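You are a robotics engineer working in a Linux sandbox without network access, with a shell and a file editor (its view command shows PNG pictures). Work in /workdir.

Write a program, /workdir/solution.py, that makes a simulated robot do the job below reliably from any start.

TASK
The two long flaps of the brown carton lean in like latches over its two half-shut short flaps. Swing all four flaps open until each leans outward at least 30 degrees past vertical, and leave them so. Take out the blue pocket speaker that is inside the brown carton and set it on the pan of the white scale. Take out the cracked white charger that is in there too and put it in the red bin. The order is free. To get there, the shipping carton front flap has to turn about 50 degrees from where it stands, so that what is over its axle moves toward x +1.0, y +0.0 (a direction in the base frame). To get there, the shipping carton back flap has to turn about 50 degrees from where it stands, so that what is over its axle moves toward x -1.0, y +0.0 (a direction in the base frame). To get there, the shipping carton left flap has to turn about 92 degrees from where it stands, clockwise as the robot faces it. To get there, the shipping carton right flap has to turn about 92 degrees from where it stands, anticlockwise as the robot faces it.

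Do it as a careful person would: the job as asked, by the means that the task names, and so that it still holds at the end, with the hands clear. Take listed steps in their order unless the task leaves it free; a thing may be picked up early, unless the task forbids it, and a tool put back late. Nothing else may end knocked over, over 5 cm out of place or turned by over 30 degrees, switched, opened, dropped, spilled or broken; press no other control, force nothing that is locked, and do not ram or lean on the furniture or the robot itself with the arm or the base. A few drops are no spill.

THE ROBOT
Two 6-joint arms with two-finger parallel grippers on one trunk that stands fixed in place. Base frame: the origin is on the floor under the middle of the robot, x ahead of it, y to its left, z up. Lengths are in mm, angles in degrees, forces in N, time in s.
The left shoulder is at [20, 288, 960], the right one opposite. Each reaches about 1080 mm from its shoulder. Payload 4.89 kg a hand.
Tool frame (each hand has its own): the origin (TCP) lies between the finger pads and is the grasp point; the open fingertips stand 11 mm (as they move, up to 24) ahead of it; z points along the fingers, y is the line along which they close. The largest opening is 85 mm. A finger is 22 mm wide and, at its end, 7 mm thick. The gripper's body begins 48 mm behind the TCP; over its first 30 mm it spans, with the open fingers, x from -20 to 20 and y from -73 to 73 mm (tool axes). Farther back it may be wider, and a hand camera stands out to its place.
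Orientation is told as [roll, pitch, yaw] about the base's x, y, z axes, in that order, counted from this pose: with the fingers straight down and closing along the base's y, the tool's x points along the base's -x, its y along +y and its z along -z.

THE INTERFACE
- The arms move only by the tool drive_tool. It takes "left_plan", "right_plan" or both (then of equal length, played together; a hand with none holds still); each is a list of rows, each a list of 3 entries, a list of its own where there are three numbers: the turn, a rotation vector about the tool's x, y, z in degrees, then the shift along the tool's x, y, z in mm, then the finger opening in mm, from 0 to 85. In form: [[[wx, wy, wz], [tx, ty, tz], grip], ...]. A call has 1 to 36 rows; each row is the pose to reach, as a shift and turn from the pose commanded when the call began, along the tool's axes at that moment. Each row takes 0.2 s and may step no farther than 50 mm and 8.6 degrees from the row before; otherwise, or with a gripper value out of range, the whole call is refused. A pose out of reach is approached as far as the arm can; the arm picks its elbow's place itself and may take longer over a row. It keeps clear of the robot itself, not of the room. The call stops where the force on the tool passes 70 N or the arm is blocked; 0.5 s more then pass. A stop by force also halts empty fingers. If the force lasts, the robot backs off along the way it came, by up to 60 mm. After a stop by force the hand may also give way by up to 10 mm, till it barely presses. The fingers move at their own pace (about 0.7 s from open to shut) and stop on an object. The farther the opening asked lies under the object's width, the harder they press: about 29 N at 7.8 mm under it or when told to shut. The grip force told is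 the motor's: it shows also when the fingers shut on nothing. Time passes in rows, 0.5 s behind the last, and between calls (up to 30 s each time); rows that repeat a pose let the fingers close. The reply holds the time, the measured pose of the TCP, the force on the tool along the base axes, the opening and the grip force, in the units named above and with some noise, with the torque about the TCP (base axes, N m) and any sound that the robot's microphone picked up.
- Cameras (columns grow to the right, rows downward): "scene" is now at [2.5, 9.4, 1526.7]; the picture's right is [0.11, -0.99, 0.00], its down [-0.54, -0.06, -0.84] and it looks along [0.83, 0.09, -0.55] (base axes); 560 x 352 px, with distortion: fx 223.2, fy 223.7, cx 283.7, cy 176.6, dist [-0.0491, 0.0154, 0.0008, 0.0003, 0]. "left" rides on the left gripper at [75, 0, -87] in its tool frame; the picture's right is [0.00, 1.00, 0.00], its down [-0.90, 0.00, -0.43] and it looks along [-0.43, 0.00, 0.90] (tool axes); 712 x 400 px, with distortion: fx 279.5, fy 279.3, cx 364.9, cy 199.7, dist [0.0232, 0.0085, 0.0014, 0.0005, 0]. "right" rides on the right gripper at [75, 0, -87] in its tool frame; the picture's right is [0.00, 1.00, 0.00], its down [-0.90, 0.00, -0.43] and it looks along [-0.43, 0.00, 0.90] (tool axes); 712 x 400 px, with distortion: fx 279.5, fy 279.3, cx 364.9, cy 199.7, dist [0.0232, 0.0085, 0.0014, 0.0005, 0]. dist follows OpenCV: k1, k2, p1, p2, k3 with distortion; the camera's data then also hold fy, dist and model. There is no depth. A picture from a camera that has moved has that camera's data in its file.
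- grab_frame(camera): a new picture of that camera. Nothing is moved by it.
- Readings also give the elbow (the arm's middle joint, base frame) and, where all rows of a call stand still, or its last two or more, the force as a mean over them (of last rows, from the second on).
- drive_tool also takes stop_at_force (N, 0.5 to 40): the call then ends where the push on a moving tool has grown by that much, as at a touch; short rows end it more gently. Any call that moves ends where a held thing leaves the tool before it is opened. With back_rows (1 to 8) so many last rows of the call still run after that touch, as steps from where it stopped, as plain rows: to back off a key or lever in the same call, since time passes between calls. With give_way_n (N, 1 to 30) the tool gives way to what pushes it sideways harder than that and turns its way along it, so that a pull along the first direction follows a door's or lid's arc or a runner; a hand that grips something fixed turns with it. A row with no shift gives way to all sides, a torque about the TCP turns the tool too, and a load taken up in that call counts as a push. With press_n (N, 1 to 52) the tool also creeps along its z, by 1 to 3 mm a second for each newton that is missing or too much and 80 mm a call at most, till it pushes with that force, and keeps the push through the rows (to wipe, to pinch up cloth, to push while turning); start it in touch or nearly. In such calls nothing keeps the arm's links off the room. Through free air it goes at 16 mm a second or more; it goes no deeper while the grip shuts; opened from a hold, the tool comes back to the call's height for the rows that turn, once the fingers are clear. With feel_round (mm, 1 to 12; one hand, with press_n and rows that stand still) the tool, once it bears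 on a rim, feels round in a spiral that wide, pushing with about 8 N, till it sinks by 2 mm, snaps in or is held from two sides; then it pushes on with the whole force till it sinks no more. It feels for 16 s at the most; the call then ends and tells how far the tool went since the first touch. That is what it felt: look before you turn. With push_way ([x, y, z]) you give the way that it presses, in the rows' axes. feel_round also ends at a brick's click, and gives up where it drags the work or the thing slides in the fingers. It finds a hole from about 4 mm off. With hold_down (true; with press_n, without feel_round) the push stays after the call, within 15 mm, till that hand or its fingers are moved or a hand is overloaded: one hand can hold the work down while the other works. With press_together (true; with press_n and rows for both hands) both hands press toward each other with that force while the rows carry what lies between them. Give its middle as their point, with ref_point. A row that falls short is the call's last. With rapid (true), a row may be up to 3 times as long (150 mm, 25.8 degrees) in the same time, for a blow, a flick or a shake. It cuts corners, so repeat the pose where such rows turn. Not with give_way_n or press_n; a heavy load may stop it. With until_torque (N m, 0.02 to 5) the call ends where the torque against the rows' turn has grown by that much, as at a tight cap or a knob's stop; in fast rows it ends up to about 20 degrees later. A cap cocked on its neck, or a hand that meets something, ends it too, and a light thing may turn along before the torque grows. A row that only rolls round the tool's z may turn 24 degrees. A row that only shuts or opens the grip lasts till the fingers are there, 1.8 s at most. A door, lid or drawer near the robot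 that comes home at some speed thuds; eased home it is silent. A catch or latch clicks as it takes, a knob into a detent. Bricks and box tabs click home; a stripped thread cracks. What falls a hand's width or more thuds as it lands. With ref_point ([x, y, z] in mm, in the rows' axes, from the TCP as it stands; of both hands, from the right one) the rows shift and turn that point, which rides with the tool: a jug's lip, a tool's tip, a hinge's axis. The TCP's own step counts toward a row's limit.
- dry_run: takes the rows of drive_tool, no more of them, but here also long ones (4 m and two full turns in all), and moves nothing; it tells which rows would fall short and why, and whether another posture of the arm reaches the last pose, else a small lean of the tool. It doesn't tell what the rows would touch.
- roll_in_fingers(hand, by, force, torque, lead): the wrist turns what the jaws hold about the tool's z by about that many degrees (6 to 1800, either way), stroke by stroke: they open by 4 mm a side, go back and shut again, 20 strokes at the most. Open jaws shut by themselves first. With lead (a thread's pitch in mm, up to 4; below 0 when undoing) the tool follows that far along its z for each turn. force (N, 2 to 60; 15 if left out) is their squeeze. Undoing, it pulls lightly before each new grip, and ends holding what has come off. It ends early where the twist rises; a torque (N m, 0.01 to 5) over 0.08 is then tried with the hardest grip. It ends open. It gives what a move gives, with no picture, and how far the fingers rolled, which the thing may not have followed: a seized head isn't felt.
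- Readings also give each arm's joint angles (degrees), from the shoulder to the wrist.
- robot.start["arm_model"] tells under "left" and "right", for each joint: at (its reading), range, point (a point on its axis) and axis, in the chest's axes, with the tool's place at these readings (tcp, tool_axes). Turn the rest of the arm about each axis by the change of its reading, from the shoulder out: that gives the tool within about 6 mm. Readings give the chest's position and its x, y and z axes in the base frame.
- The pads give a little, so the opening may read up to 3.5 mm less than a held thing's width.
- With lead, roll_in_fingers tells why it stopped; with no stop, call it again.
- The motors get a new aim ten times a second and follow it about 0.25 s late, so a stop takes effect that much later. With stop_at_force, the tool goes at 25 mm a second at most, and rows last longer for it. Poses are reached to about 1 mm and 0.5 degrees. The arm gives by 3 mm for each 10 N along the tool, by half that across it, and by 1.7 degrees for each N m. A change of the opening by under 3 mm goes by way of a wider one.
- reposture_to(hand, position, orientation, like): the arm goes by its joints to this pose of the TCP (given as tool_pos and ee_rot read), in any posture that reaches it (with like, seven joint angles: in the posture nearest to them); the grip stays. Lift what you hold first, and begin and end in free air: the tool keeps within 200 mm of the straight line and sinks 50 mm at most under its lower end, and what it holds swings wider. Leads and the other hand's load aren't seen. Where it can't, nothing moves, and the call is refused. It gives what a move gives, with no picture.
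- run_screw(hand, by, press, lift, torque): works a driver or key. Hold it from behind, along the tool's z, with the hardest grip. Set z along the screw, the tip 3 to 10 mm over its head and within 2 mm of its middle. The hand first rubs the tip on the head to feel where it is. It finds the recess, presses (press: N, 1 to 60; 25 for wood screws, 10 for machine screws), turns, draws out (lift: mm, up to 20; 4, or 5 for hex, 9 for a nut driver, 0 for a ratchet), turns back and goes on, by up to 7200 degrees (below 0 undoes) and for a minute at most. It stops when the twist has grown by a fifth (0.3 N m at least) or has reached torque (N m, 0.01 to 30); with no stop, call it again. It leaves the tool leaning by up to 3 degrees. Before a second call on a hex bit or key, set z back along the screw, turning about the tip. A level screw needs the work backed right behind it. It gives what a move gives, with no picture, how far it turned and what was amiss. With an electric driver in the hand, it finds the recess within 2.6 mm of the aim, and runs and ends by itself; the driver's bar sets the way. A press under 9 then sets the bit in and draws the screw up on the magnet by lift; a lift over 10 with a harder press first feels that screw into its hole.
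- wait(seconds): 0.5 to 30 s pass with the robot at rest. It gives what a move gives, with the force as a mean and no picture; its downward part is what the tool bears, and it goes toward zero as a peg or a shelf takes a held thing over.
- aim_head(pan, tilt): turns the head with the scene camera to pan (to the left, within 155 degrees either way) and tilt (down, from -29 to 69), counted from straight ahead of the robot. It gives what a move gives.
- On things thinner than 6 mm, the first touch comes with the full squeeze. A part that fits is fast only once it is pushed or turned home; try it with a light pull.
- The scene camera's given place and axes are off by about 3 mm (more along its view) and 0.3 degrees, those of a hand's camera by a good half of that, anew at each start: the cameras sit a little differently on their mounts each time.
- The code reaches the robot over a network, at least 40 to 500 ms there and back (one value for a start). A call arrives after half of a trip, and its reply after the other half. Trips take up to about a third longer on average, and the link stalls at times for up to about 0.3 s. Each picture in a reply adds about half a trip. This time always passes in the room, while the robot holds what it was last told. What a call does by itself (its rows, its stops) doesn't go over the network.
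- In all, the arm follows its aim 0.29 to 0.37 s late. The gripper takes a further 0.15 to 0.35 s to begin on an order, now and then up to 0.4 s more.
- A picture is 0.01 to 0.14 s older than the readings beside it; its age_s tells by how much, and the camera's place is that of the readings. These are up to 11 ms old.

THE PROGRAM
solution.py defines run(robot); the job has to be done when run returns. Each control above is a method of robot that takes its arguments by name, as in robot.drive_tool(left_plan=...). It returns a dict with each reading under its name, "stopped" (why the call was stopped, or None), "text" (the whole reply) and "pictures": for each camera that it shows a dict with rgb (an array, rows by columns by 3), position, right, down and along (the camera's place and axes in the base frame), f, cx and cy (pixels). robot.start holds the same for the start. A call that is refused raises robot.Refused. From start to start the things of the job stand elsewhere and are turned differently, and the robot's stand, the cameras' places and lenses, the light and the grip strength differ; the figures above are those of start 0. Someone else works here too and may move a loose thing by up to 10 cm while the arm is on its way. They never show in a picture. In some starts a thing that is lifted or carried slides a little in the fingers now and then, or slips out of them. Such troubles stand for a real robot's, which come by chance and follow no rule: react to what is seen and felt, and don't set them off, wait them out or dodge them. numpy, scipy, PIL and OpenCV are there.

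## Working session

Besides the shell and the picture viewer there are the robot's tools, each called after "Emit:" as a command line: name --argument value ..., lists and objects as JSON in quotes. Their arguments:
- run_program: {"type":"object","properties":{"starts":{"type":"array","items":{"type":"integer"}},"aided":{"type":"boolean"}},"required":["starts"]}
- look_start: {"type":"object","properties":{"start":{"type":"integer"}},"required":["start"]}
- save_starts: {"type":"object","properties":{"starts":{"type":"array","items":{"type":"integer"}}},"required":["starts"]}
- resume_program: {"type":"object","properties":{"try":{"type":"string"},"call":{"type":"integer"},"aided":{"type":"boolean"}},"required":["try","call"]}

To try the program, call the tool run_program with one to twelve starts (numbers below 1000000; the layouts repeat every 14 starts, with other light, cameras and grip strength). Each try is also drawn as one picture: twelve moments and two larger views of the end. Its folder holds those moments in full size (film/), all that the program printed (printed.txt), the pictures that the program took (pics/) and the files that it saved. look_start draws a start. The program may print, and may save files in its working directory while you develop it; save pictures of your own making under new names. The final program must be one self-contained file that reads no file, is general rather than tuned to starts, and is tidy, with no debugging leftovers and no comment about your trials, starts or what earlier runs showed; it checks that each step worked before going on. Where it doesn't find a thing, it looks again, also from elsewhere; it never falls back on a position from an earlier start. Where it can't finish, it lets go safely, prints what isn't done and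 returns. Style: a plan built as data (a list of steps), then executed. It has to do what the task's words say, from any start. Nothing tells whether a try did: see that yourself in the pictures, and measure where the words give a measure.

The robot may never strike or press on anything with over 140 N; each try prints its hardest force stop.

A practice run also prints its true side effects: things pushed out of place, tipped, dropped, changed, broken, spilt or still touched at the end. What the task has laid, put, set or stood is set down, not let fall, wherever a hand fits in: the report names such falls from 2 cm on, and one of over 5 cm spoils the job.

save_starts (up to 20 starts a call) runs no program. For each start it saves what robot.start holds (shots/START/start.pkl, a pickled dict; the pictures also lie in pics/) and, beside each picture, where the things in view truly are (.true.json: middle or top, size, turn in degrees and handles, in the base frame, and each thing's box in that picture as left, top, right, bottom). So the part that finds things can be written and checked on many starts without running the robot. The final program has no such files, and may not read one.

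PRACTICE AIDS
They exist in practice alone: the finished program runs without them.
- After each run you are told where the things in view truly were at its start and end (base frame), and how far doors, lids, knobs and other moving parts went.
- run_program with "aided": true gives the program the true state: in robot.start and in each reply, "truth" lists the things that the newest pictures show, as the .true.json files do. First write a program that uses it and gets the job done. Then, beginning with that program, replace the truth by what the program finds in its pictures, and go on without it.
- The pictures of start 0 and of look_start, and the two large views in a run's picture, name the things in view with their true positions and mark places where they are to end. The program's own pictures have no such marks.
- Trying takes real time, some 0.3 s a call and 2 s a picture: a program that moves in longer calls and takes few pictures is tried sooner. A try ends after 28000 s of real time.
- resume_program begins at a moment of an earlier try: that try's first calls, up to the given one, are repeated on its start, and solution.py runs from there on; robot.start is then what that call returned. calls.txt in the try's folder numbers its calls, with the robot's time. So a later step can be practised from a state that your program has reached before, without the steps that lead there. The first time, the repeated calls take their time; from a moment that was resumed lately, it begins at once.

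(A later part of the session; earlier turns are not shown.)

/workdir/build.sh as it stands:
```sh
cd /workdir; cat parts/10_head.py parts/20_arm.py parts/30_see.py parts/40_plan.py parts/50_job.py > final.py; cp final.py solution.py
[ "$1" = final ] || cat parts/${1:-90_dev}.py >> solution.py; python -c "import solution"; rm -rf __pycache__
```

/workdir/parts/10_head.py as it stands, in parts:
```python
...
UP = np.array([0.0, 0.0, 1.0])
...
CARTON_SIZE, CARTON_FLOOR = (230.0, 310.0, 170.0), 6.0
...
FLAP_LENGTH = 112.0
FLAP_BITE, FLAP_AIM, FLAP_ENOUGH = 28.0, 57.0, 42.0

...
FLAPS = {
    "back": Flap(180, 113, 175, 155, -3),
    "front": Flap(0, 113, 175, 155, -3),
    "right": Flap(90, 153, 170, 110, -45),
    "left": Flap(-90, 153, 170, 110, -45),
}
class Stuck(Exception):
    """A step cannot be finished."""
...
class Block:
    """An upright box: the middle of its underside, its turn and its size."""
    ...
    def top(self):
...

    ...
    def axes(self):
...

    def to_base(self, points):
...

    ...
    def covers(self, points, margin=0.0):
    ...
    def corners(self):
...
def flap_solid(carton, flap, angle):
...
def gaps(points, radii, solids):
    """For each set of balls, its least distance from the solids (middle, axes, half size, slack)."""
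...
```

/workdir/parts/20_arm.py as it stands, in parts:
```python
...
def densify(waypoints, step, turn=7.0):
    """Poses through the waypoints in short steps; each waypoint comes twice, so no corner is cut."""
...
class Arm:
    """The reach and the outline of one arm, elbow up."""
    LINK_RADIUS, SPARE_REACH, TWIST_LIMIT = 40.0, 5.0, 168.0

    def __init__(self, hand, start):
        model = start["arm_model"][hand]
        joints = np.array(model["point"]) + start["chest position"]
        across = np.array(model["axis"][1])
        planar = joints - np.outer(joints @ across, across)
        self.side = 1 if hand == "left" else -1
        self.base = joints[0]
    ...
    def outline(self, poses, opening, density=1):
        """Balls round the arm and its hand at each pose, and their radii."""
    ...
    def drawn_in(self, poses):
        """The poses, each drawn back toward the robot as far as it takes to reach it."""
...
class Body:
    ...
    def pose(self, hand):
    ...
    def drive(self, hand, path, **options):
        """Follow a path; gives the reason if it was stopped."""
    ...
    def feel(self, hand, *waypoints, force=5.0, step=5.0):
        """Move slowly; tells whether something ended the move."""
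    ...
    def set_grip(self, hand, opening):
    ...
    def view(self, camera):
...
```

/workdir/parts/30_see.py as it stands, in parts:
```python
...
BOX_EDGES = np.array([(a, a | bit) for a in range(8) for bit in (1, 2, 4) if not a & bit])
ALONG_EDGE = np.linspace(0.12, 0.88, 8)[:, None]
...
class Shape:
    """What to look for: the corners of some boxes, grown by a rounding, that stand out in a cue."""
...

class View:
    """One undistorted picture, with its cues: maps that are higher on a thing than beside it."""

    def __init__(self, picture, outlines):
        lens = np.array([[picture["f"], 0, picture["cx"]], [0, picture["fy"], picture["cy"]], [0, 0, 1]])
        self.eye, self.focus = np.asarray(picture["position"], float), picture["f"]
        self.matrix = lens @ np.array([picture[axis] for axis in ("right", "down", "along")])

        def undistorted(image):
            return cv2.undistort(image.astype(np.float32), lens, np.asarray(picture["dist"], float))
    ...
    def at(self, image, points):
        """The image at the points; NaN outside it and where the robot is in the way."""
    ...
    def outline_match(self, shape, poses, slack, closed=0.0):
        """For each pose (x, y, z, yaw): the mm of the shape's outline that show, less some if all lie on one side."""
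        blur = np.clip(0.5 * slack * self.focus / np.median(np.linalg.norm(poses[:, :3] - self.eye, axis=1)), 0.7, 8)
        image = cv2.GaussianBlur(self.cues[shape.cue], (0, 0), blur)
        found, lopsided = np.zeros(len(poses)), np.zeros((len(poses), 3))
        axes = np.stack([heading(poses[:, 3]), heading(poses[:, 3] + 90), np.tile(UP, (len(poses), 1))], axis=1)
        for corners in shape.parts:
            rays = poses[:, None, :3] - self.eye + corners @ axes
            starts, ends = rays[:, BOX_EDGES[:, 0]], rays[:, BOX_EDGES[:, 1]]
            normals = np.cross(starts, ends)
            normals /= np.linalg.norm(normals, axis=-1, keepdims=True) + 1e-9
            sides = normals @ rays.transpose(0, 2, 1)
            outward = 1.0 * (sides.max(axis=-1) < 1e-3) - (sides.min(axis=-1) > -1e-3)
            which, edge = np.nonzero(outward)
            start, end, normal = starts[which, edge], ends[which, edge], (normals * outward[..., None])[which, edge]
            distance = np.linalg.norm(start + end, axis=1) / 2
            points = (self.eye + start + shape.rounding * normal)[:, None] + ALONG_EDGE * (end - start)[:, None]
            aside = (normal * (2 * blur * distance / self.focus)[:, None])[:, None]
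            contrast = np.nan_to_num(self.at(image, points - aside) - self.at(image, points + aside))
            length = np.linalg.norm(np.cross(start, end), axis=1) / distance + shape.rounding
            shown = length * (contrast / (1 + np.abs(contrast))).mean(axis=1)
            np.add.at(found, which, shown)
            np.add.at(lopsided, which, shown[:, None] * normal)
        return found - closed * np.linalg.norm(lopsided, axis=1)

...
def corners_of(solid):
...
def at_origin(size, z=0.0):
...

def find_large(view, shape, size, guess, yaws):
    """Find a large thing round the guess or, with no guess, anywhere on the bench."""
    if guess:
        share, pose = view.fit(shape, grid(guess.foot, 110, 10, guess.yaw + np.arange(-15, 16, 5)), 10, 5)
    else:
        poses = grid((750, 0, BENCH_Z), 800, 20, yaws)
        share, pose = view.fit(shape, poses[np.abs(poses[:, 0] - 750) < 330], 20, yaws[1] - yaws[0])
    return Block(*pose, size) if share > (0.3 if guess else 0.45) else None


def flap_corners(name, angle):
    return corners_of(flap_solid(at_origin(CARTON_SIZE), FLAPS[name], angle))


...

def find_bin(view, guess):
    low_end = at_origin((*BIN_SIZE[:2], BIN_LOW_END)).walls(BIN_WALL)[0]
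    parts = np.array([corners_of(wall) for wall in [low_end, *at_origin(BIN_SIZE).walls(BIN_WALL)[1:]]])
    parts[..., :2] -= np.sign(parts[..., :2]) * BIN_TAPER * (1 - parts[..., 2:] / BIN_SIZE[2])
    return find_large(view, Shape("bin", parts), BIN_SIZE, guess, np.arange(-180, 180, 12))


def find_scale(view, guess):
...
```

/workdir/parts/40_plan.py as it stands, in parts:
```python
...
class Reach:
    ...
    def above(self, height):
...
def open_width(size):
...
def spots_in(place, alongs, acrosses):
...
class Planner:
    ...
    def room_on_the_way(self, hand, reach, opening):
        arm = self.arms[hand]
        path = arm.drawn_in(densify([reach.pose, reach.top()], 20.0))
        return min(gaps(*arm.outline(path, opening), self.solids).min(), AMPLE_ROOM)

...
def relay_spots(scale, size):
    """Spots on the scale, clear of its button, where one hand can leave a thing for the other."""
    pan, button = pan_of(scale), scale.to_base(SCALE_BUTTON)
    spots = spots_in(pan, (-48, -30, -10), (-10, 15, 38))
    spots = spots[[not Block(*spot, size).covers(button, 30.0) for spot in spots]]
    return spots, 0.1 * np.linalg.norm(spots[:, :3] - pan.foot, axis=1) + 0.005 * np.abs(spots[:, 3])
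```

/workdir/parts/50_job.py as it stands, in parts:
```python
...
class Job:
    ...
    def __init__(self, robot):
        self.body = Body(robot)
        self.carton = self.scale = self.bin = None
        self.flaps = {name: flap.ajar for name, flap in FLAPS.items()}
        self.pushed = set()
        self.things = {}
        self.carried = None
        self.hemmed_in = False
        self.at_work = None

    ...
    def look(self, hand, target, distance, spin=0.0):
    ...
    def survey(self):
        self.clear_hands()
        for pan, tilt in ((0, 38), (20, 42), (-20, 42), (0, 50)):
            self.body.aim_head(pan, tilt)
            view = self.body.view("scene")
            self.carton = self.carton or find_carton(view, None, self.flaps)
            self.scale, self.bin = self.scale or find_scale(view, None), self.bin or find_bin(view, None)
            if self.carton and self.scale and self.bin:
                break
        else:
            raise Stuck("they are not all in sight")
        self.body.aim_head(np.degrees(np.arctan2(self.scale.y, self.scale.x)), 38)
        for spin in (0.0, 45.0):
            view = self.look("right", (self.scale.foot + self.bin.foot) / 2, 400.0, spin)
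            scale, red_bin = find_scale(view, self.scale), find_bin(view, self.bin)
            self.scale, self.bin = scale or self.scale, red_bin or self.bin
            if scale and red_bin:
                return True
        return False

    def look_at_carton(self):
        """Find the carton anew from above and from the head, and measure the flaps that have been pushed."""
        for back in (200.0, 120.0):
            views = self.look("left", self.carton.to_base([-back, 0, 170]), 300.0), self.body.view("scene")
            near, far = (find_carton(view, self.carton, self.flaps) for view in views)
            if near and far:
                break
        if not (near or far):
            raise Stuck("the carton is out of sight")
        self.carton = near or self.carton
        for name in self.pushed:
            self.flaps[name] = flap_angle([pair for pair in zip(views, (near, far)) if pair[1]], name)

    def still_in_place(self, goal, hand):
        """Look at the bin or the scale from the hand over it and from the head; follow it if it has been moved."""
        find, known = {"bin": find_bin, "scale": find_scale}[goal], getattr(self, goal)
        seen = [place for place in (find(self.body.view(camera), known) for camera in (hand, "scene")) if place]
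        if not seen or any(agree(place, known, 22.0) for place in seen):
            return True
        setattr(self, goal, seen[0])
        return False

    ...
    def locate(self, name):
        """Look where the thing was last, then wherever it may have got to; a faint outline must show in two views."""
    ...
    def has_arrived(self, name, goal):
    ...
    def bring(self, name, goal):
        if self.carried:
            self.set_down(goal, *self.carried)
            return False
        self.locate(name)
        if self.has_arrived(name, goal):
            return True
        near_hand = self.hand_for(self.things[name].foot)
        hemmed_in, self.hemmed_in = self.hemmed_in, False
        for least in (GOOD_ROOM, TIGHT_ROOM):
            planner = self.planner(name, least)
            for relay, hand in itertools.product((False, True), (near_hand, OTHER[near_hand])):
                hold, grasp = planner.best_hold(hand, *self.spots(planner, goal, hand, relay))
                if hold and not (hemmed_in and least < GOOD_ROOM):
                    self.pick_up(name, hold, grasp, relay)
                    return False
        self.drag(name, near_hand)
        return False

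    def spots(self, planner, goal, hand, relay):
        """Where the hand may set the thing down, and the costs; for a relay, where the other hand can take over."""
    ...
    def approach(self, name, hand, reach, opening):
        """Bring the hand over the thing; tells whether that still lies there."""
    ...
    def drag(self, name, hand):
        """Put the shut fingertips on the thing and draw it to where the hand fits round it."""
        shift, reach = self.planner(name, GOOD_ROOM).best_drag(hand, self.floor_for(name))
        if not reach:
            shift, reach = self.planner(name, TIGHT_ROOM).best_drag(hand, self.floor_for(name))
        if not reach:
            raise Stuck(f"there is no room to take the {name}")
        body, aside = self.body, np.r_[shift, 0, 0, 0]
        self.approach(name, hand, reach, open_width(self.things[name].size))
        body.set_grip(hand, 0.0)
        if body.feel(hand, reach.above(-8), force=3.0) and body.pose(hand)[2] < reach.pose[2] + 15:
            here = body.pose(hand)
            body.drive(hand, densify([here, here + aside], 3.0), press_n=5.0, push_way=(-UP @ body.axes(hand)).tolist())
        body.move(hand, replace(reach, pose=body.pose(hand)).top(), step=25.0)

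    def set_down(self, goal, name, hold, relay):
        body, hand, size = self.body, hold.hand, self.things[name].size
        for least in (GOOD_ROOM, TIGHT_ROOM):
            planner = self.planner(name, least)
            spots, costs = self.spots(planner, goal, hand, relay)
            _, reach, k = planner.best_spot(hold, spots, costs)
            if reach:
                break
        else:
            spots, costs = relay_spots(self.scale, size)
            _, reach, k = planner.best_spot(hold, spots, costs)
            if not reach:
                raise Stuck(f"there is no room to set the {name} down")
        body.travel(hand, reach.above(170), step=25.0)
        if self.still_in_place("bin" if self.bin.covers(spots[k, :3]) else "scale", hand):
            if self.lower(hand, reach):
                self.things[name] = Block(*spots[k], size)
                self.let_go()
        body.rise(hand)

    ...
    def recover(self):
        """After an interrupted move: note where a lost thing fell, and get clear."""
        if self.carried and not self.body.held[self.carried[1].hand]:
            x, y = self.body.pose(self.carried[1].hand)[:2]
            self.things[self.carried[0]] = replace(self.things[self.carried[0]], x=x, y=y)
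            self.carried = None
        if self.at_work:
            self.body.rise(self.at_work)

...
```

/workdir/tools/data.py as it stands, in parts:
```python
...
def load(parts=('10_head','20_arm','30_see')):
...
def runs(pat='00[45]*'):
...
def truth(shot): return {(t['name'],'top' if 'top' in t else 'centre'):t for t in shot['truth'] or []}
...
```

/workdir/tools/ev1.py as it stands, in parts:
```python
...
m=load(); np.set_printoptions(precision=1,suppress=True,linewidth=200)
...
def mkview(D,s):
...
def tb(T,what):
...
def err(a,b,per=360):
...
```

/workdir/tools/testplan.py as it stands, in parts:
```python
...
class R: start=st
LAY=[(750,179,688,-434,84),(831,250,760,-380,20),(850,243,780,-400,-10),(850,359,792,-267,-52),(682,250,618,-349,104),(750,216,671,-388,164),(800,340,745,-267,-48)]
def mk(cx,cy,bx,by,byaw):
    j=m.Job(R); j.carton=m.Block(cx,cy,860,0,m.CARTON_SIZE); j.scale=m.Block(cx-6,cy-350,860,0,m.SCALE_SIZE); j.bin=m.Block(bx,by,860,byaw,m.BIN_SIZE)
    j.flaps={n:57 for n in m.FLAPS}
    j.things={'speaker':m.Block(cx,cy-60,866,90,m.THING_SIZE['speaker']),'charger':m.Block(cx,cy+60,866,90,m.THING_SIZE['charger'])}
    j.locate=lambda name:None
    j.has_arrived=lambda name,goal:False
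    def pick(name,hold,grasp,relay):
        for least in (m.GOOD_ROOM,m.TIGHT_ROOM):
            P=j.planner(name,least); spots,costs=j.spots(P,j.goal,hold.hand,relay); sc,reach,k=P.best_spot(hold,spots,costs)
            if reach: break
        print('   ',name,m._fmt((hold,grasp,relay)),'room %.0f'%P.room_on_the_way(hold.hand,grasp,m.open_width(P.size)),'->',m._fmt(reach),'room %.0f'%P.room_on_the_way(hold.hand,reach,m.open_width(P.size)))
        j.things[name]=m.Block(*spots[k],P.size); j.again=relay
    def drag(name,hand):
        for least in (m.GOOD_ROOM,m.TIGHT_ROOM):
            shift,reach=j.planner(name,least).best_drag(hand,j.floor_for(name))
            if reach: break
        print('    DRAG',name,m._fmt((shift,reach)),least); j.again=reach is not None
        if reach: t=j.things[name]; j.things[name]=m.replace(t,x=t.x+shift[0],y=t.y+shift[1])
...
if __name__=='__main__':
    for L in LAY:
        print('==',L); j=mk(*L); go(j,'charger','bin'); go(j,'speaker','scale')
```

View /workdir/view/a.png

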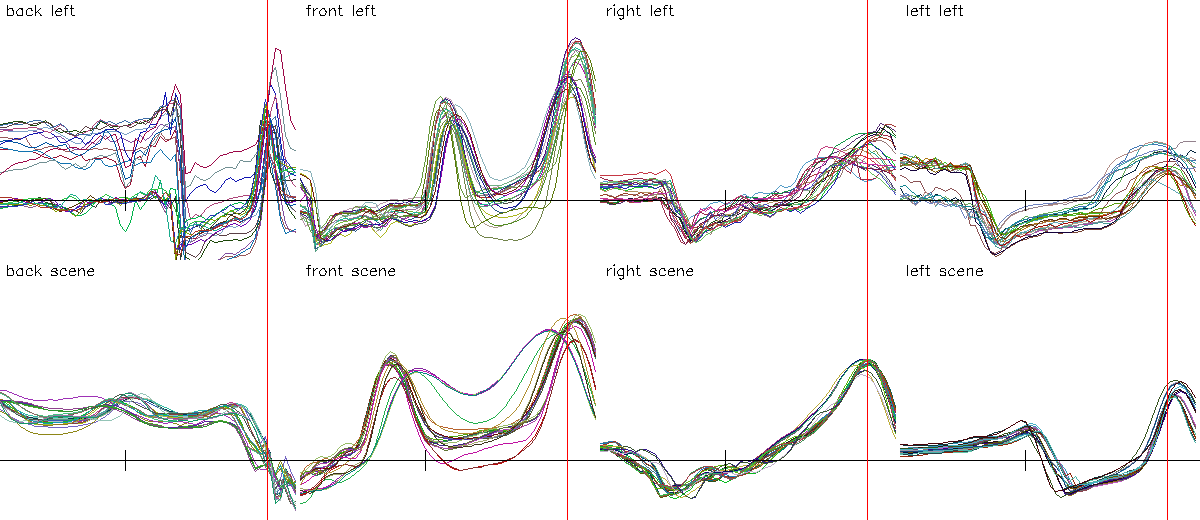

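```bash
cd /workdir && python3 - <<'E'
p='parts/30_see.py'; s=open(p).read()
a=s.index('        for corners in shape.parts:\n            rays = poses'); b=s.index('        return found - closed')
s=s[:a]+'''        parts = [poses[:, None, :3] - self.eye + corners @ axes for corners in shape.parts]
        rims = [rim_normals(rays) for rays in parts]
        for rays, rim in zip(parts, rims):
            which, edge = np.nonzero(rim.any(axis=-1))
            start, end, normal = rays[which, BOX_EDGES[edge, 0]], rays[which, BOX_EDGES[edge, 1]], rim[which, edge]
            distance = np.linalg.norm(start + end, axis=1) / 2
            points = (start + shape.rounding * normal)[:, None] + ALONG_EDGE * (end - start)[:, None]
            aside = (normal * (2 * blur * distance / self.focus)[:, None])[:, None]
            contrast = np.nan_to_num(self.at(image, self.eye + points - aside) - self.at(image, self.eye + points + aside))
            for other in (other for other in rims if other is not rim):
                contrast *= ((points + aside) @ other[which].transpose(0, 2, 1)).max(axis=-1) > 0
            length = np.linalg.norm(np.cross(start, end), axis=1) / distance + shape.rounding
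            shown = length * (contrast / (1 + np.abs(contrast))).mean(axis=1)
            np.add.at(found, which, shown)
            np.add.at(lopsided, which, shown[:, None] * normal)
'''+s[b:]
s=s.replace('''class View:
''','''def rim_normals(rays):
    """For the rays to boxes' corners: the outward normal of each edge that is on the box's outline, else zero."""
    normals = np.cross(rays[:, BOX_EDGES[:, 0]], rays[:, BOX_EDGES[:, 1]])
    normals /= np.linalg.norm(normals, axis=-1, keepdims=True) + 1e-9
    sides = normals @ rays.transpose(0, 2, 1)
    return normals * (1.0 * (sides.max(axis=-1) < 1e-3) - (sides.min(axis=-1) > -1e-3))[..., None]


class View:
''')
a=s.index('def flap_corners'); b=s.index('def find_bin')
s=s[:a]+'''def carton_shape(flaps):
    carton = at_origin(CARTON_SIZE)
    parts = [corners_of(flap_solid(carton, FLAPS[name], angle)) for name, angle in flaps.items()]
    return Shape("carton", [carton.corners(), *parts])


def find_carton(view, guess, flaps):
    return find_large(view, carton_shape(flaps), CARTON_SIZE, guess, np.arange(-30, 31, 10))


def flap_angle(sightings, flaps, name):
    """The flap's angle past vertical that best fits the carton's outline in some views, each with the carton found."""
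    def shown(angle):
        shape = carton_shape({**flaps, name: angle})
        return sum(view.outline_match(shape, np.array([[*carton.foot, carton.yaw]]), 4.0)[0] for view, carton in sightings)

    return max(np.arange(FLAPS[name].ajar - 6.0, 68.0, 2.0), key=shown)


'''+s[b:]
open(p,'w').write(s)
E
cd tools; cat > evflap.py <<'E'
from ev1 import *
f0=m.View.fit; last=[0]
def fit(*a,**k):
    r=f0(*a,**k); last[0]=r[0]; return r
m.View.fit=fit
for n,D in runs(sys.argv[1]):
    S=D['shots']; idx=[i for i,s in enumerate(S) if 'look_at_carton' in s['by'] and s['cam']=='left']; seen=set()
    for i in idx:
        T={**truth(S[i]),**truth(S[i+1])}; now={k[0].split()[2]:t['now'] for k,t in T.items() if 'flap' in k[0]}
        if len(now)<4: continue
        key=(tuple(int(now[k]>30) for k in m.FLAPS),i>30)
        if key in seen: continue
        seen.add(key)
        c=tb(T,'carton'); P=[T[(f'shipping carton {k} flap','centre')]['pivot'] for k in ('back','front','left','right')]
        c=m.replace(c,x=np.mean([p[0] for p in P]),y=np.mean([p[1] for p in P]),yaw=-np.degrees(np.arctan2(P[3][0]-P[2][0],306)))
        for bel in ([{k:57 if now[k]>30 else m.FLAPS[k].ajar for k in m.FLAPS}]+([{k:57 if k in ('back','front') or now['back']>30 else m.FLAPS[k].ajar for k in m.FLAPS}] if now['left']<0 else [])):
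            sg=[];o='';t=time.time()
            for s in S[i:i+2]:
                v=mkview(D,s); f=m.find_carton(v,c,bel); o+=err(f,c)+' s%.2f | '%last[0]
                if f: sg.append((v,f))
            print(n[4:],i,o,'true',[round(now[k]) for k in m.FLAPS],'bel',[int(bel[k]>0) for k in bel],'seen',[int(m.flap_angle(sg,bel,k)) for k in m.FLAPS] if sg else None,'%.1fs'%(time.time()-t))
E
python3 evflap.py '006*'
```

```text
start1 2   2.5   1.2    0.9 s0.52 |   6.9  -1.9    0.0 s0.57 |  true [-3, -3, -45, -45] bel [0, 0, 0, 0] seen [-1, -3, -43, -45] 3.9s
start1 2               None s0.27 |  15.0   1.9    1.9 s0.42 |  true [-3, -3, -45, -45] bel [1, 1, 0, 0] seen [-3, -5, -15, 5] 3.0s
start1 4   1.9   1.2    0.3 s0.52 |   6.2  -2.5    0.0 s0.62 |  true [56, 57, -46, -46] bel [1, 1, 0, 0] seen [57, 59, -51, -45] 3.9s
start1 4               None s0.28 |   6.2  -2.5   -0.3 s0.39 |  true [56, 57, -46, -46] bel [1, 1, 1, 1] seen [57, 57, -45, 5] 3.0s
start1 10   2.5   1.2    0.9 s0.41 |   6.2  -1.9    0.0 s0.65 |  true [57, 57, 57, 57] bel [1, 1, 1, 1] seen [57, 59, 53, 57] 3.9s
start1 32   2.5   1.9    0.3 s0.42 |   6.2  -1.9    0.0 s0.65 |  true [57, 58, 57, 57] bel [1, 1, 1, 1] seen [57, 59, 55, 57] 4.0s
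start10 2  -1.2   1.2    0.0 s0.58 |   2.5   1.2   -0.6 s0.59 |  true [-3, -3, -45, -45] bel [0, 0, 0, 0] seen [-3, -5, -37, -31] 4.1s
start10 2 -31.2   1.9   -1.6 s0.32 |   8.1   3.8    1.6 s0.45 |  true [-3, -3, -45, -45] bel [1, 1, 0, 0] seen [-7, 55, -35, -33] 3.7s
start10 4  -0.6   0.6    0.3 s0.53 |   2.5   0.6    0.0 s0.65 |  true [56, 58, -46, -46] bel [1, 1, 0, 0] seen [57, 59, -51, -43] 3.9s
start10 4               None s0.26 |   3.1   1.2   -0.6 s0.41 |  true [56, 58, -46, -46] bel [1, 1, 1, 1] seen [57, 57, -51, 5] 2.8s
start10 8  -1.2   1.9   -0.6 s0.38 |   1.9   0.6   -0.3 s0.66 |  true [57, 58, 57, 57] bel [1, 1, 1, 1] seen [57, 61, 57, 59] 3.9s
start10 36  -2.5   3.1   -0.9 s0.38 |   0.0  -0.6    0.0 s0.67 |  true [58, 59, 60, 60] bel [1, 1, 1, 1] seen [57, 61, 57, 59] 3.9s
start5 2   0.0   0.6    0.3 s0.67 |  -0.6  -1.2    0.9 s0.55 |  true [-3, -3, -45, -45] bel [0, 0, 0, 0] seen [-1, -3, -41, -41] 4.1s
start5 2 -26.9   1.9   -0.6 s0.37 |   3.8   0.6    3.8 s0.43 |  true [-3, -3, -45, -45] bel [1, 1, 0, 0] seen [-5, 55, -33, -21] 3.9s
start5 4   0.0   0.6    0.0 s0.62 |   0.0  -1.9    0.3 s0.61 |  true [56, 58, -46, -46] bel [1, 1, 0, 0] seen [57, 59, -47, -43] 4.3s
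start5 4   0.0   0.6    0.0 s0.30 |   0.0   0.6   -0.9 s0.39 |  true [56, 58, -46, -46] bel [1, 1, 1, 1] seen [57, 59, -51, -43] 3.9s
start5 8   0.0   1.2    0.0 s0.43 |  -1.2   0.0   -0.9 s0.65 |  true [56, 58, 56, 58] bel [1, 1, 1, 1] seen [57, 59, 57, 57] 3.9s
start5 33  -0.6   0.6    0.0 s0.45 |  -1.2   0.0   -0.9 s0.65 |  true [56, 58, 57, 58] bel [1, 1, 1, 1] seen [57, 59, 57, 59] 4.1s
start6 2  -1.2  -1.2    0.0 s0.62 |  13.8   3.1    0.0 s0.60 |  true [-3, -3, -45, -45] bel [0, 0, 0, 0] seen [-3, -3, -37, -45] 4.3s
start6 2               None s0.30 |  14.4   0.0    5.6 s0.51 |  true [-3, -3, -45, -45] bel [1, 1, 0, 0] seen [-1, 45, 7, -1] 3.3s
start6 4  -1.9  -1.9    0.3 s0.54 |  15.0   1.2    1.6 s0.66 |  true [58, 57, -46, -46] bel [1, 1, 0, 0] seen [57, 59, -51, -43] 4.5s
start6 4               None s0.27 |  14.4   1.9    0.6 s0.44 |  true [58, 57, -46, -46] bel [1, 1, 1, 1] seen [59, 53, -39, 1] 3.4s
start6 12  -3.8  -2.5    0.3 s0.35 |  13.1   2.5    0.6 s0.66 |  true [60, 57, 56, 58] bel [1, 1, 1, 1] seen [57, 59, 49, 53] 4.7s
start6 34  -3.8  -3.1   -0.3 s0.41 |  11.9   1.2    1.2 s0.64 |  true [60, 54, 60, 60] bel [1, 1, 1, 1] seen [59, 55, 53, 57] 5.8s
start7 2   0.0  -2.5    0.3 s0.66 |   0.0   3.1    0.6 s0.57 |  true [-3, -3, -45, -45] bel [0, 0, 0, 0] seen [-3, -3, -45, -33] 4.1s
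start7 2 -27.5  -1.2   -1.2 s0.35 |   7.5   8.1    0.9 s0.40 |  true [-3, -3, -45, -45] bel [1, 1, 0, 0] seen [-3, 55, -23, -23] 4.1s
start7 4  -1.2  -2.5    0.0 s0.60 |   1.2   1.9    0.9 s0.62 |  true [56, 58, -46, -46] bel [1, 1, 0, 0] seen [57, 59, -51, -21] 4.2s
start7 4               None s0.29 |  -0.6   4.4   -0.6 s0.40 |  true [56, 58, -46, -46] bel [1, 1, 1, 1] seen [59, 57, -51, 9] 2.8s
start7 12  -1.2  -1.9    0.0 s0.43 |  -1.2   3.8   -0.6 s0.65 |  true [57, 58, 57, 58] bel [1, 1, 1, 1] seen [57, 59, 55, 57] 4.0s
start7 32  -3.8  -3.1    0.3 s0.42 |  -2.5   0.6    0.6 s0.64 |  true [59, 60, 60, 60] bel [1, 1, 1, 1] seen [57, 59, 55, 57] 4.6s
start9 2  -0.6  -2.5    0.3 s0.58 |  15.0   6.2   -0.3 s0.58 |  true [-3, -3, -45, -45] bel [0, 0, 0, 0] seen [-3, -5, -35, -41] 4.0s
start9 2               None s0.29 |  54.4   2.5    6.9 s0.42 |  true [-3, -3, -45, -45] bel [1, 1, 0, 0] seen [9, 55, 47, -1] 3.0s
start9 4  -1.2  -2.5    0.3 s0.50 |  14.4   6.2   -0.3 s0.63 |  true [57, 58, -46, -46] bel [1, 1, 0, 0] seen [57, 59, -49, -43] 4.5s
start9 4               None s0.25 |  14.4   6.9    0.0 s0.42 |  true [57, 58, -46, -46] bel [1, 1, 1, 1] seen [5, 53, -45, 7] 3.2s
start9 12  -1.9  -1.9    0.3 s0.35 |  13.8   5.6   -0.3 s0.63 |  true [57, 58, 56, 58] bel [1, 1, 1, 1] seen [57, 59, 51, 59] 4.0s
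start9 44  -4.4  -3.8    0.3 s0.37 |  10.6   3.8    0.0 s0.64 |  true [60, 60, 60, 60] bel [1, 1, 1, 1] seen [57, 59, 57, 59] 4.4s
```

```bash
cd /workdir && python3 - <<'E'
import json,glob
L=[]
for s in range(14):
    T={}
    for f in glob.glob(f'shots/{s}/**/*.true.json',recursive=True):
        d=json.load(open(f)); d=d if isinstance(d,list) else d.get('things') or list(d.values())[0]
        for t in d: T[(t['name'],'top' in t)]=t
    c=None
    for n,(dx,dy) in (('back',(113,0)),('front',(-113,0)),('left',(0,153)),('right',(0,-153))):
        p=T.get((f'shipping carton {n} flap',False))
        if p: c=(p['pivot'][0]+dx,p['pivot'][1]+dy)
    b=T.get(('reject bin',False)) or T.get(('reject bin',True))
    L.append(c and b and (*map(int,c),*map(int,(b.get('centre') or b['top'])[:2]),int(b['yaw']+90)))
print(L)
E
```

```text
[None, None, None, None, None, None, (750, 216, 671, -388, 164), (800, 340, 745, -267, -48), (850, 359, 792, -267, -52), None, None, (682, 250, 618, -349, 104), None, None]
```

```bash
cd /workdir && ls shots/0 shots/0/pics; python3 - <<'E'
import json,glob,sys
sys.path.insert(0,'tools')
from ev1 import *
L={}
for s in range(14):
    T={}
    for f in glob.glob(f'shots/{s}/**/*.true.json',recursive=True):
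        d=json.load(open(f)); d=d if isinstance(d,list) else d.get('things') or list(d.values())[0]
        for t in d: T[(t['name'],'top' if 'top' in t else 'centre')]=t
    for n,D in runs(f'*_start{s}'):
        for sh in D['shots'][:4]: T.update(truth(sh))
    c=tb(T,'carton'); b=T.get(('reject bin','centre')) or T.get(('reject bin','top')); sc=tb(T,'scale')
    L[s]=((int(c.x),int(c.y)) if c else None, (*map(int,(b.get('centre') or b['top'])[:2]),int(b['yaw']+90)) if b else None, sc and (int(sc.x),int(sc.y)))
    print(s,L[s])
E
```

```text
shots/0:
pics
start.pkl

shots/0/pics:
000_left.json
000_left.png
000_left.true.json
000_right.json
000_right.png
000_right.true.json
000_scene.json
000_scene.png
000_scene.true.json
0 ((750, 179), None, (744, -171))
1 ((800, 299), (692, -374, 124), (794, -51))
2 ((788, 300), (722, -314, 103), (782, -50))
3 ((831, 250), (743, -431, 93), (825, -100))
4 ((850, 243), (784, -398, 192), (844, -107))
5 ((750, 297), (668, -366, 254), (744, -53))
6 ((750, 216), (671, -388, 164), (744, -134))
7 ((800, 340), (745, -267, -48), (794, -10))
8 ((850, 359), (792, -267, -52), (844, 9))
9 ((832, 250), (672, -384, 84), (826, -100))
10 ((779, 250), (753, -407, 86), (773, -100))
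11 ((682, 250), (618, -349, 104), (676, -100))
12 ((800, 263), (697, -370, 45), (794, -87))
13 ((800, 304), None, (794, -46))
```

```bash
cd /workdir && python3 - <<'E'
p='tools/testplan.py'; s=open(p).read()
import re
s=re.sub(r'LAY=.*\n','''LAY=[(750,179,688,-434,84),(800,299,692,-374,124),(788,300,722,-314,103),(831,250,743,-431,93),(850,243,784,-398,192),(750,297,668,-366,254),(750,216,671,-388,164),(800,340,745,-267,-48),(850,359,792,-267,-52),(832,250,672,-384,84),(779,250,753,-407,86),(682,250,618,-349,104),(800,263,697,-370,45),(800,304,720,-330,0)]
def rooms(j,P,hand,reach):
    arm=j.body.arms[hand]; path=arm.drawn_in(np.vstack([reach.pose,m.densify([reach.pose,reach.top()],8.)])); B,R=arm.outline(path,m.open_width(P.size),2)
    return 'links %.0f hand %.0f'%(m.gaps(B[:,:23],40.,P.solids).min(),m.gaps(B[:,23:],R[23:],P.solids).min())
''',s)
s=s.replace("'room %.0f'%P.room_on_the_way(hold.hand,grasp,m.open_width(P.size))","rooms(j,P,hold.hand,grasp)").replace("'room %.0f'%P.room_on_the_way(hold.hand,reach,m.open_width(P.size))","rooms(j,P,hold.hand,reach)")
s=s.replace("    for L in LAY:","    if len(sys.argv)>1: m.Arm.LINK_RADIUS=float(sys.argv[1])\n    for L in LAY:")
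open(p,'w').write(s)
E
python3 tools/testplan.py 46 | sed 's/charger/c/;s/speaker/s/'
```

```text
== (750, 179, 688, -434, 84)
    c (H(left -5 0) R([750, 238, 899, 0, 5, 90]) True) links 29 hand 36 -> R([716, -134, 911, 0, 5, 90]) links 25 hand 19
    c (H(right -5 0) R([716, -134, 911, 0, 5, 90]) False) links 46 hand 19 -> R([675, -433, 897, 5, -1, -6]) links 79 hand 12
    s (H(left 5 0) R([750, 119, 905, 0, 5, -90]) False) links 54 hand 27 -> R([740, -159, 917, 0, -5, 90]) links 18 hand 26
== (800, 299, 692, -374, 124)
    c (H(left -5 0) R([800, 358, 899, 0, 5, 90]) True) links 37 hand 36 -> R([784, -37, 911, -1, 5, 105]) links 26 hand 30
    c (H(right -5 0) R([784, -37, 911, -1, 5, 105]) False) links 68 hand 30 -> R([681, -381, 897, 4, 3, 34]) links 79 hand 12
    s (H(left 0 0) R([800, 239, 905, 0, 0, -90]) False) links 45 hand 36 -> R([802, -39, 917, 0, 0, 90]) links 26 hand 36
== (788, 300, 722, -314, 103)
    c (H(left -5 0) R([788, 359, 899, 0, 5, 90]) True) links 37 hand 36 -> R([773, -36, 911, -4, 4, 135]) links 28 hand 30
    c (H(right -5 0) R([773, -36, 911, -4, 4, 135]) False) links 63 hand 30 -> R([709, -317, 897, 5, 1, 13]) links 79 hand 12
    s (H(left 0 0) R([788, 240, 905, 0, 0, -90]) False) links 47 hand 36 -> R([790, -50, 917, 0, 0, 0]) links 27 hand 27
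== (831, 250, 743, -431, 93)
    c (H(left -5 0) R([831, 309, 899, 0, 5, 90]) True) links 33 hand 36 -> R([796, -63, 911, 4, 4, 45]) links 16 hand 13
    c (H(right -10 0) R([795, -64, 911, 7, 7, 45] slant) False) links 53 hand 30 -> R([737, -431, 897, 10, 1, 3]) links 74 hand 9
    s (H(left 0 -14) R([831, 176, 905, 0, 0, -90]) True) links 40 hand 23 -> R([787, -75, 917, 0, 0, 135]) links 21 hand 17
    s (H(right 10 0) R([798, -86, 916, -7, 7, -45]) False) links 75 hand 25 -> R([846, -100, 916, -10, 0, 0]) links 65 hand 27
== (850, 243, 784, -398, 192)
    c (H(left 5 0) R([853, 304, 899, -12, -5, 90]) True) links 27 hand 21 -> R([815, -68, 911, 2, -4, 120]) links 10 hand 1
    c (H(right -5 0) R([817, -70, 911, -2, 4, 120] slant) False) links 44 hand 24 -> R([781, -385, 897, 1, -5, -78]) links 79 hand 12
    s (H(left -5 14) R([850, 197, 905, 0, -5, -90]) True) links 34 hand 36 -> R([804, -85, 917, 4, -2, -30]) links 15 hand 8
      slow 5.1
    s (H(right 10 0) R([817, -92, 916, -9, 5, -30]) False) links 68 hand 22 -> R([865, -107, 916, -9, 5, -30]) links 83 hand 37
== (750, 297, 668, -366, 254)
    c (H(left -5 0) R([750, 356, 899, 0, 5, 90]) True) links 37 hand 36 -> R([755, -64, 911, -4, 4, 135]) links 28 hand 30
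    c (H(right -5 0) R([753, -62, 911, 4, -4, -45]) False) links 61 hand 29 -> R([655, -362, 897, 5, -1, -16]) links 79 hand 12
    s (H(left 5 0) R([750, 237, 905, 0, 5, -90]) False) links 51 hand 27 -> R([764, -53, 917, -5, 0, 0]) links 33 hand 27
== (750, 216, 671, -388, 164)
    c (H(left -5 0) R([750, 275, 899, 0, 5, 90]) True) links 31 hand 36 -> R([717, -120, 911, -4, 4, 135]) links 28 hand 30
    c (H(right -5 0) R([717, -120, 911, -4, 4, 135]) False) links 63 hand 30 -> R([667, -401, 897, 1, 5, 74]) links 79 hand 12
    s (H(left 0 0) R([750, 156, 905, 0, 0, -90]) False) links 52 hand 36 -> R([740, -122, 917, 0, 0, 90]) links 27 hand 36
== (800, 340, 745, -267, -48)
    c (H(left -5 0) R([800, 399, 899, 0, 5, 90]) True) links 34 hand 36 -> R([805, 4, 911, -2, 4, 120]) links 27 hand 30
    c (H(right -5 0) R([805, 4, 911, -2, 4, 120]) False) links 66 hand 30 -> R([735, -276, 897, 4, 3, 42]) links 79 hand 12
    s (H(left 0 0) R([800, 280, 905, 0, 0, -90]) False) links 44 hand 36 -> R([814, -10, 917, 0, 0, 0]) links 27 hand 27
== (850, 359, 792, -267, -52)
    c (H(left -5 0) R([850, 418, 899, 0, 5, 90]) True) links 27 hand 36 -> R([817, 23, 911, -2, 4, 120]) links 26 hand 30
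    c (H(right -5 0) R([817, 23, 911, -2, 4, 120]) False) links 66 hand 30 -> R([782, -275, 897, 4, 3, 38]) links 79 hand 12
    s (H(left 0 -14) R([850, 285, 905, 0, 0, -90]) False) links 35 hand 23 -> R([840, 35, 917, 0, 0, 90]) links 27 hand 22
== (832, 250, 672, -384, 84)
    c (H(left -5 0) R([832, 309, 899, 0, 5, 90]) True) links 33 hand 36 -> R([797, -63, 911, 4, 4, 45]) links 16 hand 13
    c (H(right -10 0) R([796, -64, 911, 7, 7, 45] slant) False) links 53 hand 30 -> R([666, -383, 897, 10, -1, -6]) links 74 hand 9
    s (H(left 0 14) R([832, 204, 905, 0, 0, -90]) True) links 39 hand 36 -> R([788, -72, 917, 0, 0, 45]) links 22 hand 14
    s (H(right -10 0) R([797, -63, 916, 7, 7, 45] slant) False) links 53 hand 26 -> R([845, -100, 916, 10, 0, 0]) links 65 hand 27
== (779, 250, 753, -407, 86)
    c (H(left -5 0) R([779, 309, 899, 0, 5, 90]) True) links 33 hand 36 -> R([746, -86, 911, -2, 4, 120]) links 28 hand 30
    c (H(right -5 0) R([746, -86, 911, -2, 4, 120]) False) links 66 hand 30 -> R([740, -406, 897, 5, 0, -4]) links 79 hand 12
    s (H(left 0 0) R([779, 190, 905, 0, 0, -90]) False) links 49 hand 36 -> R([769, -88, 917, 0, 0, 90]) links 26 hand 36
== (682, 250, 618, -349, 104)
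    c (H(left -5 0) R([682, 309, 899, 0, 5, 90]) True) links 33 hand 36 -> R([687, -111, 911, -4, 4, 135]) links 28 hand 30
    c (H(right -5 0) R([685, -109, 911, 4, -4, -45]) False) links 61 hand 29 -> R([605, -352, 897, 5, 1, 14]) links 79 hand 12
    s (H(left 5 0) R([682, 190, 905, 0, 5, -90]) False) links 52 hand 27 -> R([696, -100, 917, -5, 0, 0]) links 33 hand 27
== (800, 263, 697, -370, 45)
    c (H(left -5 0) R([800, 322, 899, 0, 5, 90]) True) links 34 hand 36 -> R([784, -50, 911, 0, 5, 90]) links 23 hand 19
    c (H(right -5 0) R([784, -50, 911, 0, 5, 90]) False) links 46 hand 19 -> R([688, -361, 897, 4, -4, -45]) links 79 hand 12
    s (H(left 0 -14) R([800, 189, 905, 0, 0, -90]) False) links 46 hand 23 -> R([790, -61, 917, 0, 0, 90]) links 25 hand 22
== (800, 304, 720, -330, 0)
    c (H(left -5 0) R([800, 363, 899, 0, 5, 90]) True) links 36 hand 36 -> R([785, -32, 911, -2, 4, 120]) links 26 hand 30
    c (H(right -5 0) R([785, -32, 911, -2, 4, 120]) False) links 66 hand 30 -> R([720, -343, 897, 0, 5, 90]) links 79 hand 12
    s (H(left 0 14) R([800, 258, 905, 0, 0, -90]) False) links 44 hand 36 -> R([802, -39, 917, 0, 0, -30]) links 26 hand 26
```

```bash
cd /workdir && python3 - <<'E'
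p='parts/40_plan.py'; s=open(p).read()
s=s.replace("spots_in(pan, (-48, -30, -10), (-10, 15, 38))","spots_in(pan, (-85, -60, -35, -10), (-10, 15, 38))")
s=s.replace("densify([reach.pose, reach.top()], 20.0))","densify([reach.pose, reach.top()], 10.0))")
open(p,'w').write(s)
p='parts/20_arm.py'; s=open(p).read()
s=s.replace("LINK_RADIUS, SPARE_REACH, TWIST_LIMIT = 40.0,","LINK_RADIUS, SPARE_REACH, TWIST_LIMIT = 46.0,")
open(p,'w').write(s)
E
time python3 tools/testplan.py | sed 's/charger/c/;s/speaker/s/' | grep -A5 '== (831\|== (850\|(750, 179' ; python3 - <<'E'
import json,glob
for f in glob.glob('/workdir/shots/[0-3]/pics/*scene.true.json'):
    d=json.load(open(f)); d=d if isinstance(d,list) else d.get('things') or list(d.values())[0]
    print([t for t in d if 'scale' in t['name']])
E
```

```text
== (750, 179, 688, -434, 84)
    c (H(left -5 0) R([750, 238, 899, 0, 5, 90]) True) links 29 hand 36 -> R([680, -157, 911, -2, 4, 120]) links 28 hand 30
    c (H(right -5 0) R([680, -157, 911, -2, 4, 120]) False) links 66 hand 30 -> R([675, -433, 897, 5, -1, -6]) links 79 hand 12
    s (H(left 5 0) R([750, 119, 905, 0, 5, -90]) False) links 54 hand 27 -> R([740, -159, 917, 0, -5, 90]) links 18 hand 26
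== (800, 299, 692, -374, 124)
    c (H(left -5 0) R([800, 358, 899, 0, 5, 90]) True) links 37 hand 36 -> R([780, -37, 911, -2, 4, 120]) links 28 hand 30
--
== (831, 250, 743, -431, 93)
    c (H(left -5 0) R([831, 309, 899, 0, 5, 90]) True) links 33 hand 36 -> R([760, -63, 911, 0, 5, 90]) links 28 hand 19
    c (H(right -5 0) R([760, -63, 911, 0, 5, 90]) False) links 46 hand 19 -> R([730, -432, 897, 5, 0, 3]) links 79 hand 12
    s (H(left 0 0) R([831, 190, 905, 0, 0, -90]) True) links 40 hand 36 -> R([760, -85, 917, 0, 0, 135]) links 29 hand 27
    s (H(right 0 0) R([760, -85, 917, 0, 0, -45]) False) links 52 hand 21 -> R([845, -100, 917, 0, 0, 0]) links 66 hand 27
== (850, 243, 784, -398, 192)
    c (H(left -5 0) R([850, 302, 899, 0, 5, 90]) True) links 31 hand 36 -> R([779, -70, 911, 1, 5, 75]) links 20 hand 17
    c (H(right -5 0) R([779, -70, 911, 1, 5, 75] slant) False) links 45 hand 24 -> R([781, -385, 897, 1, -5, -78]) links 79 hand 12
    s (H(left -5 0) R([850, 183, 905, 0, -5, -90]) True) links 34 hand 36 -> R([779, -69, 917, 3, 4, 60]) links 23 hand 17
    s (H(right -10 0) R([779, -70, 916, 5, 9, 60]) False) links 59 hand 25 -> R([863, -107, 916, 10, 0, 0]) links 65 hand 27
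== (750, 297, 668, -366, 254)
--
== (850, 359, 792, -267, -52)
    c (H(left -5 0) R([850, 418, 899, 0, 5, 90]) True) links 27 hand 36 -> R([805, 23, 911, -4, 4, 135]) links 29 hand 30
    c (H(right -5 0) R([805, 23, 911, -4, 4, 135]) False) links 63 hand 30 -> R([782, -275, 897, 4, 3, 38]) links 79 hand 12
    s (H(left 0 -14) R([850, 285, 905, 0, 0, -90]) False) links 35 hand 23 -> R([840, 35, 917, 0, 0, 90]) links 27 hand 22
== (832, 250, 672, -384, 84)
    c (H(left -5 0) R([832, 309, 899, 0, 5, 90]) True) links 33 hand 36 -> R([761, -63, 911, 0, 5, 90]) links 27 hand 19
[{'name': 'parcel scale pan', 'top': [845.0, -100.0, 878.0], 'size': [146.0, 140.0], 'yaw': -90.0}]
[{'name': 'parcel scale pan', 'top': [802.0, -50.0, 878.0], 'size': [146.0, 140.0], 'yaw': -90.0}]
[{'name': 'parcel scale pan', 'top': [764.0, -171.0, 878.0], 'size': [146.0, 140.0], 'yaw': -90.0}]
[{'name': 'parcel scale pan', 'top': [814.0, -51.0, 878.0], 'size': [146.0, 140.0], 'yaw': -90.0}]
real	0m37.848s
user	0m37.412s
sys	0m0.593s
```

```bash
cd /workdir && python3 - <<'E'
p='parts/50_job.py'; s=open(p).read()
a=s.index('    def look_at_carton'); b=s.index('    def still_in_place')
s=s[:a]+'''    def look_at_carton(self):
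        """Find the carton anew from above and from the head, and measure the flaps that have been pushed."""
        for back in (200.0, 120.0, 260.0):
            views = self.look("left", self.carton.to_base([-back, 0, 170]), 300.0), self.body.view("scene")
            for _ in range(2):
                sightings = [(view, carton) for view in views if (carton := find_carton(view, self.carton, self.flaps))]
                angles = {name: flap_angle(sightings, self.flaps, name) for name in self.pushed if sightings}
                expected = self.flaps
                self.flaps = {**expected, **{name: FLAP_AIM if angle >= FLAP_ENOUGH else angle for name, angle in angles.items()}}
                if self.flaps == expected:
                    break
            if sightings and sightings[0][0] is views[0]:
                self.carton = sightings[0][1]
                return
        if not sightings:
            raise Stuck("the carton is out of sight")
        self.carton = sightings[0][1]

'''+s[b:]
s=s.replace('''        self.things = {}
''','''        self.things = {}
        self.fallen = set()
''')
s=s.replace('''        self.locate(name)
        if self.has_arrived(name, goal):
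            return True
''','''        if name in self.things and self.carton.covers(self.things[name].foot):
            self.look_at_carton()
        self.locate(name)
        arrived = self.has_arrived(name, goal)
        if arrived and name not in self.fallen:
            return True
''')
s=s.replace('''                    return False
        self.drag(name, near_hand)
        return False
''','''                    return False
            if arrived:
                return True
        self.drag(name, near_hand)
        return False
''')
s=s.replace('''                self.things[name] = Block(*spots[k], size)
''','''                self.things[name] = Block(*spots[k], size)
                self.fallen.discard(name)
''')
s=s.replace('''            x, y = self.body.pose(self.carried[1].hand)[:2]
            self.things[self.carried[0]] = replace(self.things[self.carried[0]], x=x, y=y)
            self.carried = None
''','''            (name, hold, _), self.carried = self.carried, None
            x, y = self.body.pose(hold.hand)[:2]
            self.things[name] = replace(self.things[name], x=x, y=y)
            self.fallen.add(name)
''')
s=s.replace('''        self.approach(name, hand, reach, open_width(self.things[name].size))
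        body.set_grip(hand, 0.0)
        if body.feel(hand, reach.above(-8), force=3.0) and body.pose(hand)[2] < reach.pose[2] + 15:
            here = body.pose(hand)
            body.drive(hand, densify([here, here + aside], 3.0), press_n=5.0, push_way=(-UP @ body.axes(hand)).tolist())
''','''        if self.approach(name, hand, reach, open_width(self.things[name].size)):
            body.set_grip(hand, 0.0)
            if body.feel(hand, reach.above(-8), force=3.0) and body.pose(hand)[2] < reach.pose[2] + 15:
                here, down = body.pose(hand), (-UP @ body.axes(hand)).tolist()
                body.drive(hand, densify([here, here + aside], 3.0), press_n=5.0, push_way=down)
''')
open(p,'w').write(s)
p='parts/10_head.py'; s=open(p).read()
s=s.replace("28.0, 57.0, 42.0","28.0, 57.0, 45.0"); open(p,'w').write(s)
p='parts/30_see.py'; s=open(p).read()
s=s.replace('''def find_large(view, shape, size, guess, yaws):''','''def find_large(view, shape, size, guess, yaws, least=0.3):''').replace("share > (0.3 if guess else 0.45)","share > (least if guess else 0.45)")
s=s.replace("CARTON_SIZE, guess, np.arange(-30, 31, 10))","CARTON_SIZE, guess, np.arange(-30, 31, 10), least=0.25)")
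open(p,'w').write(s)
p='tools/testplan.py'; s=open(p).read()
s=s.replace("j.locate=lambda name:None","j.locate=lambda name:None; j.look_at_carton=lambda:None"); open(p,'w').write(s)
E
cd tools; cat > evbig.py <<'E'
from ev1 import *
f0=m.View.fit; last=[0]
def fit(*a,**k):
    r=f0(*a,**k); last[0]=r[0]; return r
m.View.fit=fit
for n,D in runs(sys.argv[1]):
    S=D['shots']; T={}
    for s in S[:4]: T.update(truth(s))
    o=n[4:].ljust(8); t=time.time(); v=mkview(D,S[0]); fl={k:f.ajar for k,f in m.FLAPS.items()}
    o+='C'+err(m.find_carton(v,None,fl),tb(T,'carton'))+' s%.2f '%last[0]
    o+='S'+err(sc:=m.find_scale(v,None),tb(T,'scale'))+' s%.2f '%last[0]
    o+='B'+err(b:=m.find_bin(v,None),tb(T,'bin'))+' s%.2f %.0fs|'%(last[0],time.time()-t)
    for s in S[1:]:
        if 'survey' in s['by'] and s['cam']=='right' or ('still_in_place' in s['by'] and s['cam']=='right' and b.covers(np.array(s['reading']['right_tool_pos']))):
            v=mkview(D,s); o+=' B'+err(m.find_bin(v,b),tb(T,'bin'))+' s%.2f'%last[0]
    print(o)
E
python3 evbig.py '006*'
```

```text
start1  C  6.2  -1.5   -0.3 s0.57 S -2.1  -0.2    2.5 s0.78 B  1.8  -5.4   -1.0 s0.86 5s| B  0.5   2.1   -0.7 s0.57 B -1.4   2.1   -0.7 s0.44
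start10 C  1.6   0.6   -0.3 s0.58 S -3.6   1.9   -0.9 s0.80 B -6.8   0.8   -1.6 s0.80 5s| B  1.4   2.0   -1.0 s0.76 B  0.8   0.8   -0.4 s0.46
start5  C -0.6  -0.8    0.9 s0.55 S -2.8   0.5    2.5 s0.79 B  0.8   7.2   -2.0 s0.99 5s| B -1.8  -0.9   -0.1 s0.69 B -2.4  -0.2    0.5 s0.47
start6  C 10.6  -2.2    4.4 s0.69 S 11.6  -0.4   -3.8 s0.72 B 12.8  -2.6   -0.9 s0.90 6s| B -2.2  -0.1    0.1 s0.52 B -1.6  -2.0   -0.6 s0.44
start7  C  0.6   3.8    0.6 s0.57 S  1.6   2.5    0.0 s0.68 B  6.2  -0.5    0.4 s0.86 6s| B -3.8  -4.9   -0.2 s0.62
start9  C 13.6   5.6   -0.6 s0.58 S  7.8  -2.5   -1.2 s0.78 B  3.0  -2.9   -1.5 s0.84 6s| B -2.0   0.9   -1.5 s0.52 B  1.1  -2.9   -0.2 s0.36
```

```bash
cd /workdir && cat build.sh && sh build.sh && python3 -c "import ast;ast.parse(open('solution.py').read())" && grep -n 'fallen\|def look_at_carton\|LINK_RADIUS, ' solution.py && python3 tools/testplan.py | head -5
```

```text
cd /workdir; cat parts/10_head.py parts/20_arm.py parts/30_see.py parts/40_plan.py parts/50_job.py > final.py; cp final.py solution.py
[ "$1" = final ] || cat parts/${1:-90_dev}.py >> solution.py; python -c "import solution"; rm -rf __pycache__
191:    LINK_RADIUS, SPARE_REACH, TWIST_LIMIT = 46.0, 5.0, 168.0
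770:        self.fallen = set()
831:    def look_at_carton(self):
949:        if arrived and name not in self.fallen:
1025:                self.fallen.discard(name)
1056:            self.fallen.add(name)
== (750, 179, 688, -434, 84)
    charger (H(left -5 0) R([750, 238, 899, 0, 5, 90]) True) links 29 hand 36 -> R([680, -157, 911, -2, 4, 120]) links 28 hand 30
    charger (H(right -5 0) R([680, -157, 911, -2, 4, 120]) False) links 66 hand 30 -> R([675, -433, 897, 5, -1, -6]) links 79 hand 12
    speaker (H(left 5 0) R([750, 119, 905, 0, 5, -90]) False) links 54 hand 27 -> R([740, -159, 917, 0, -5, 90]) links 18 hand 26
== (800, 299, 692, -374, 124)
```

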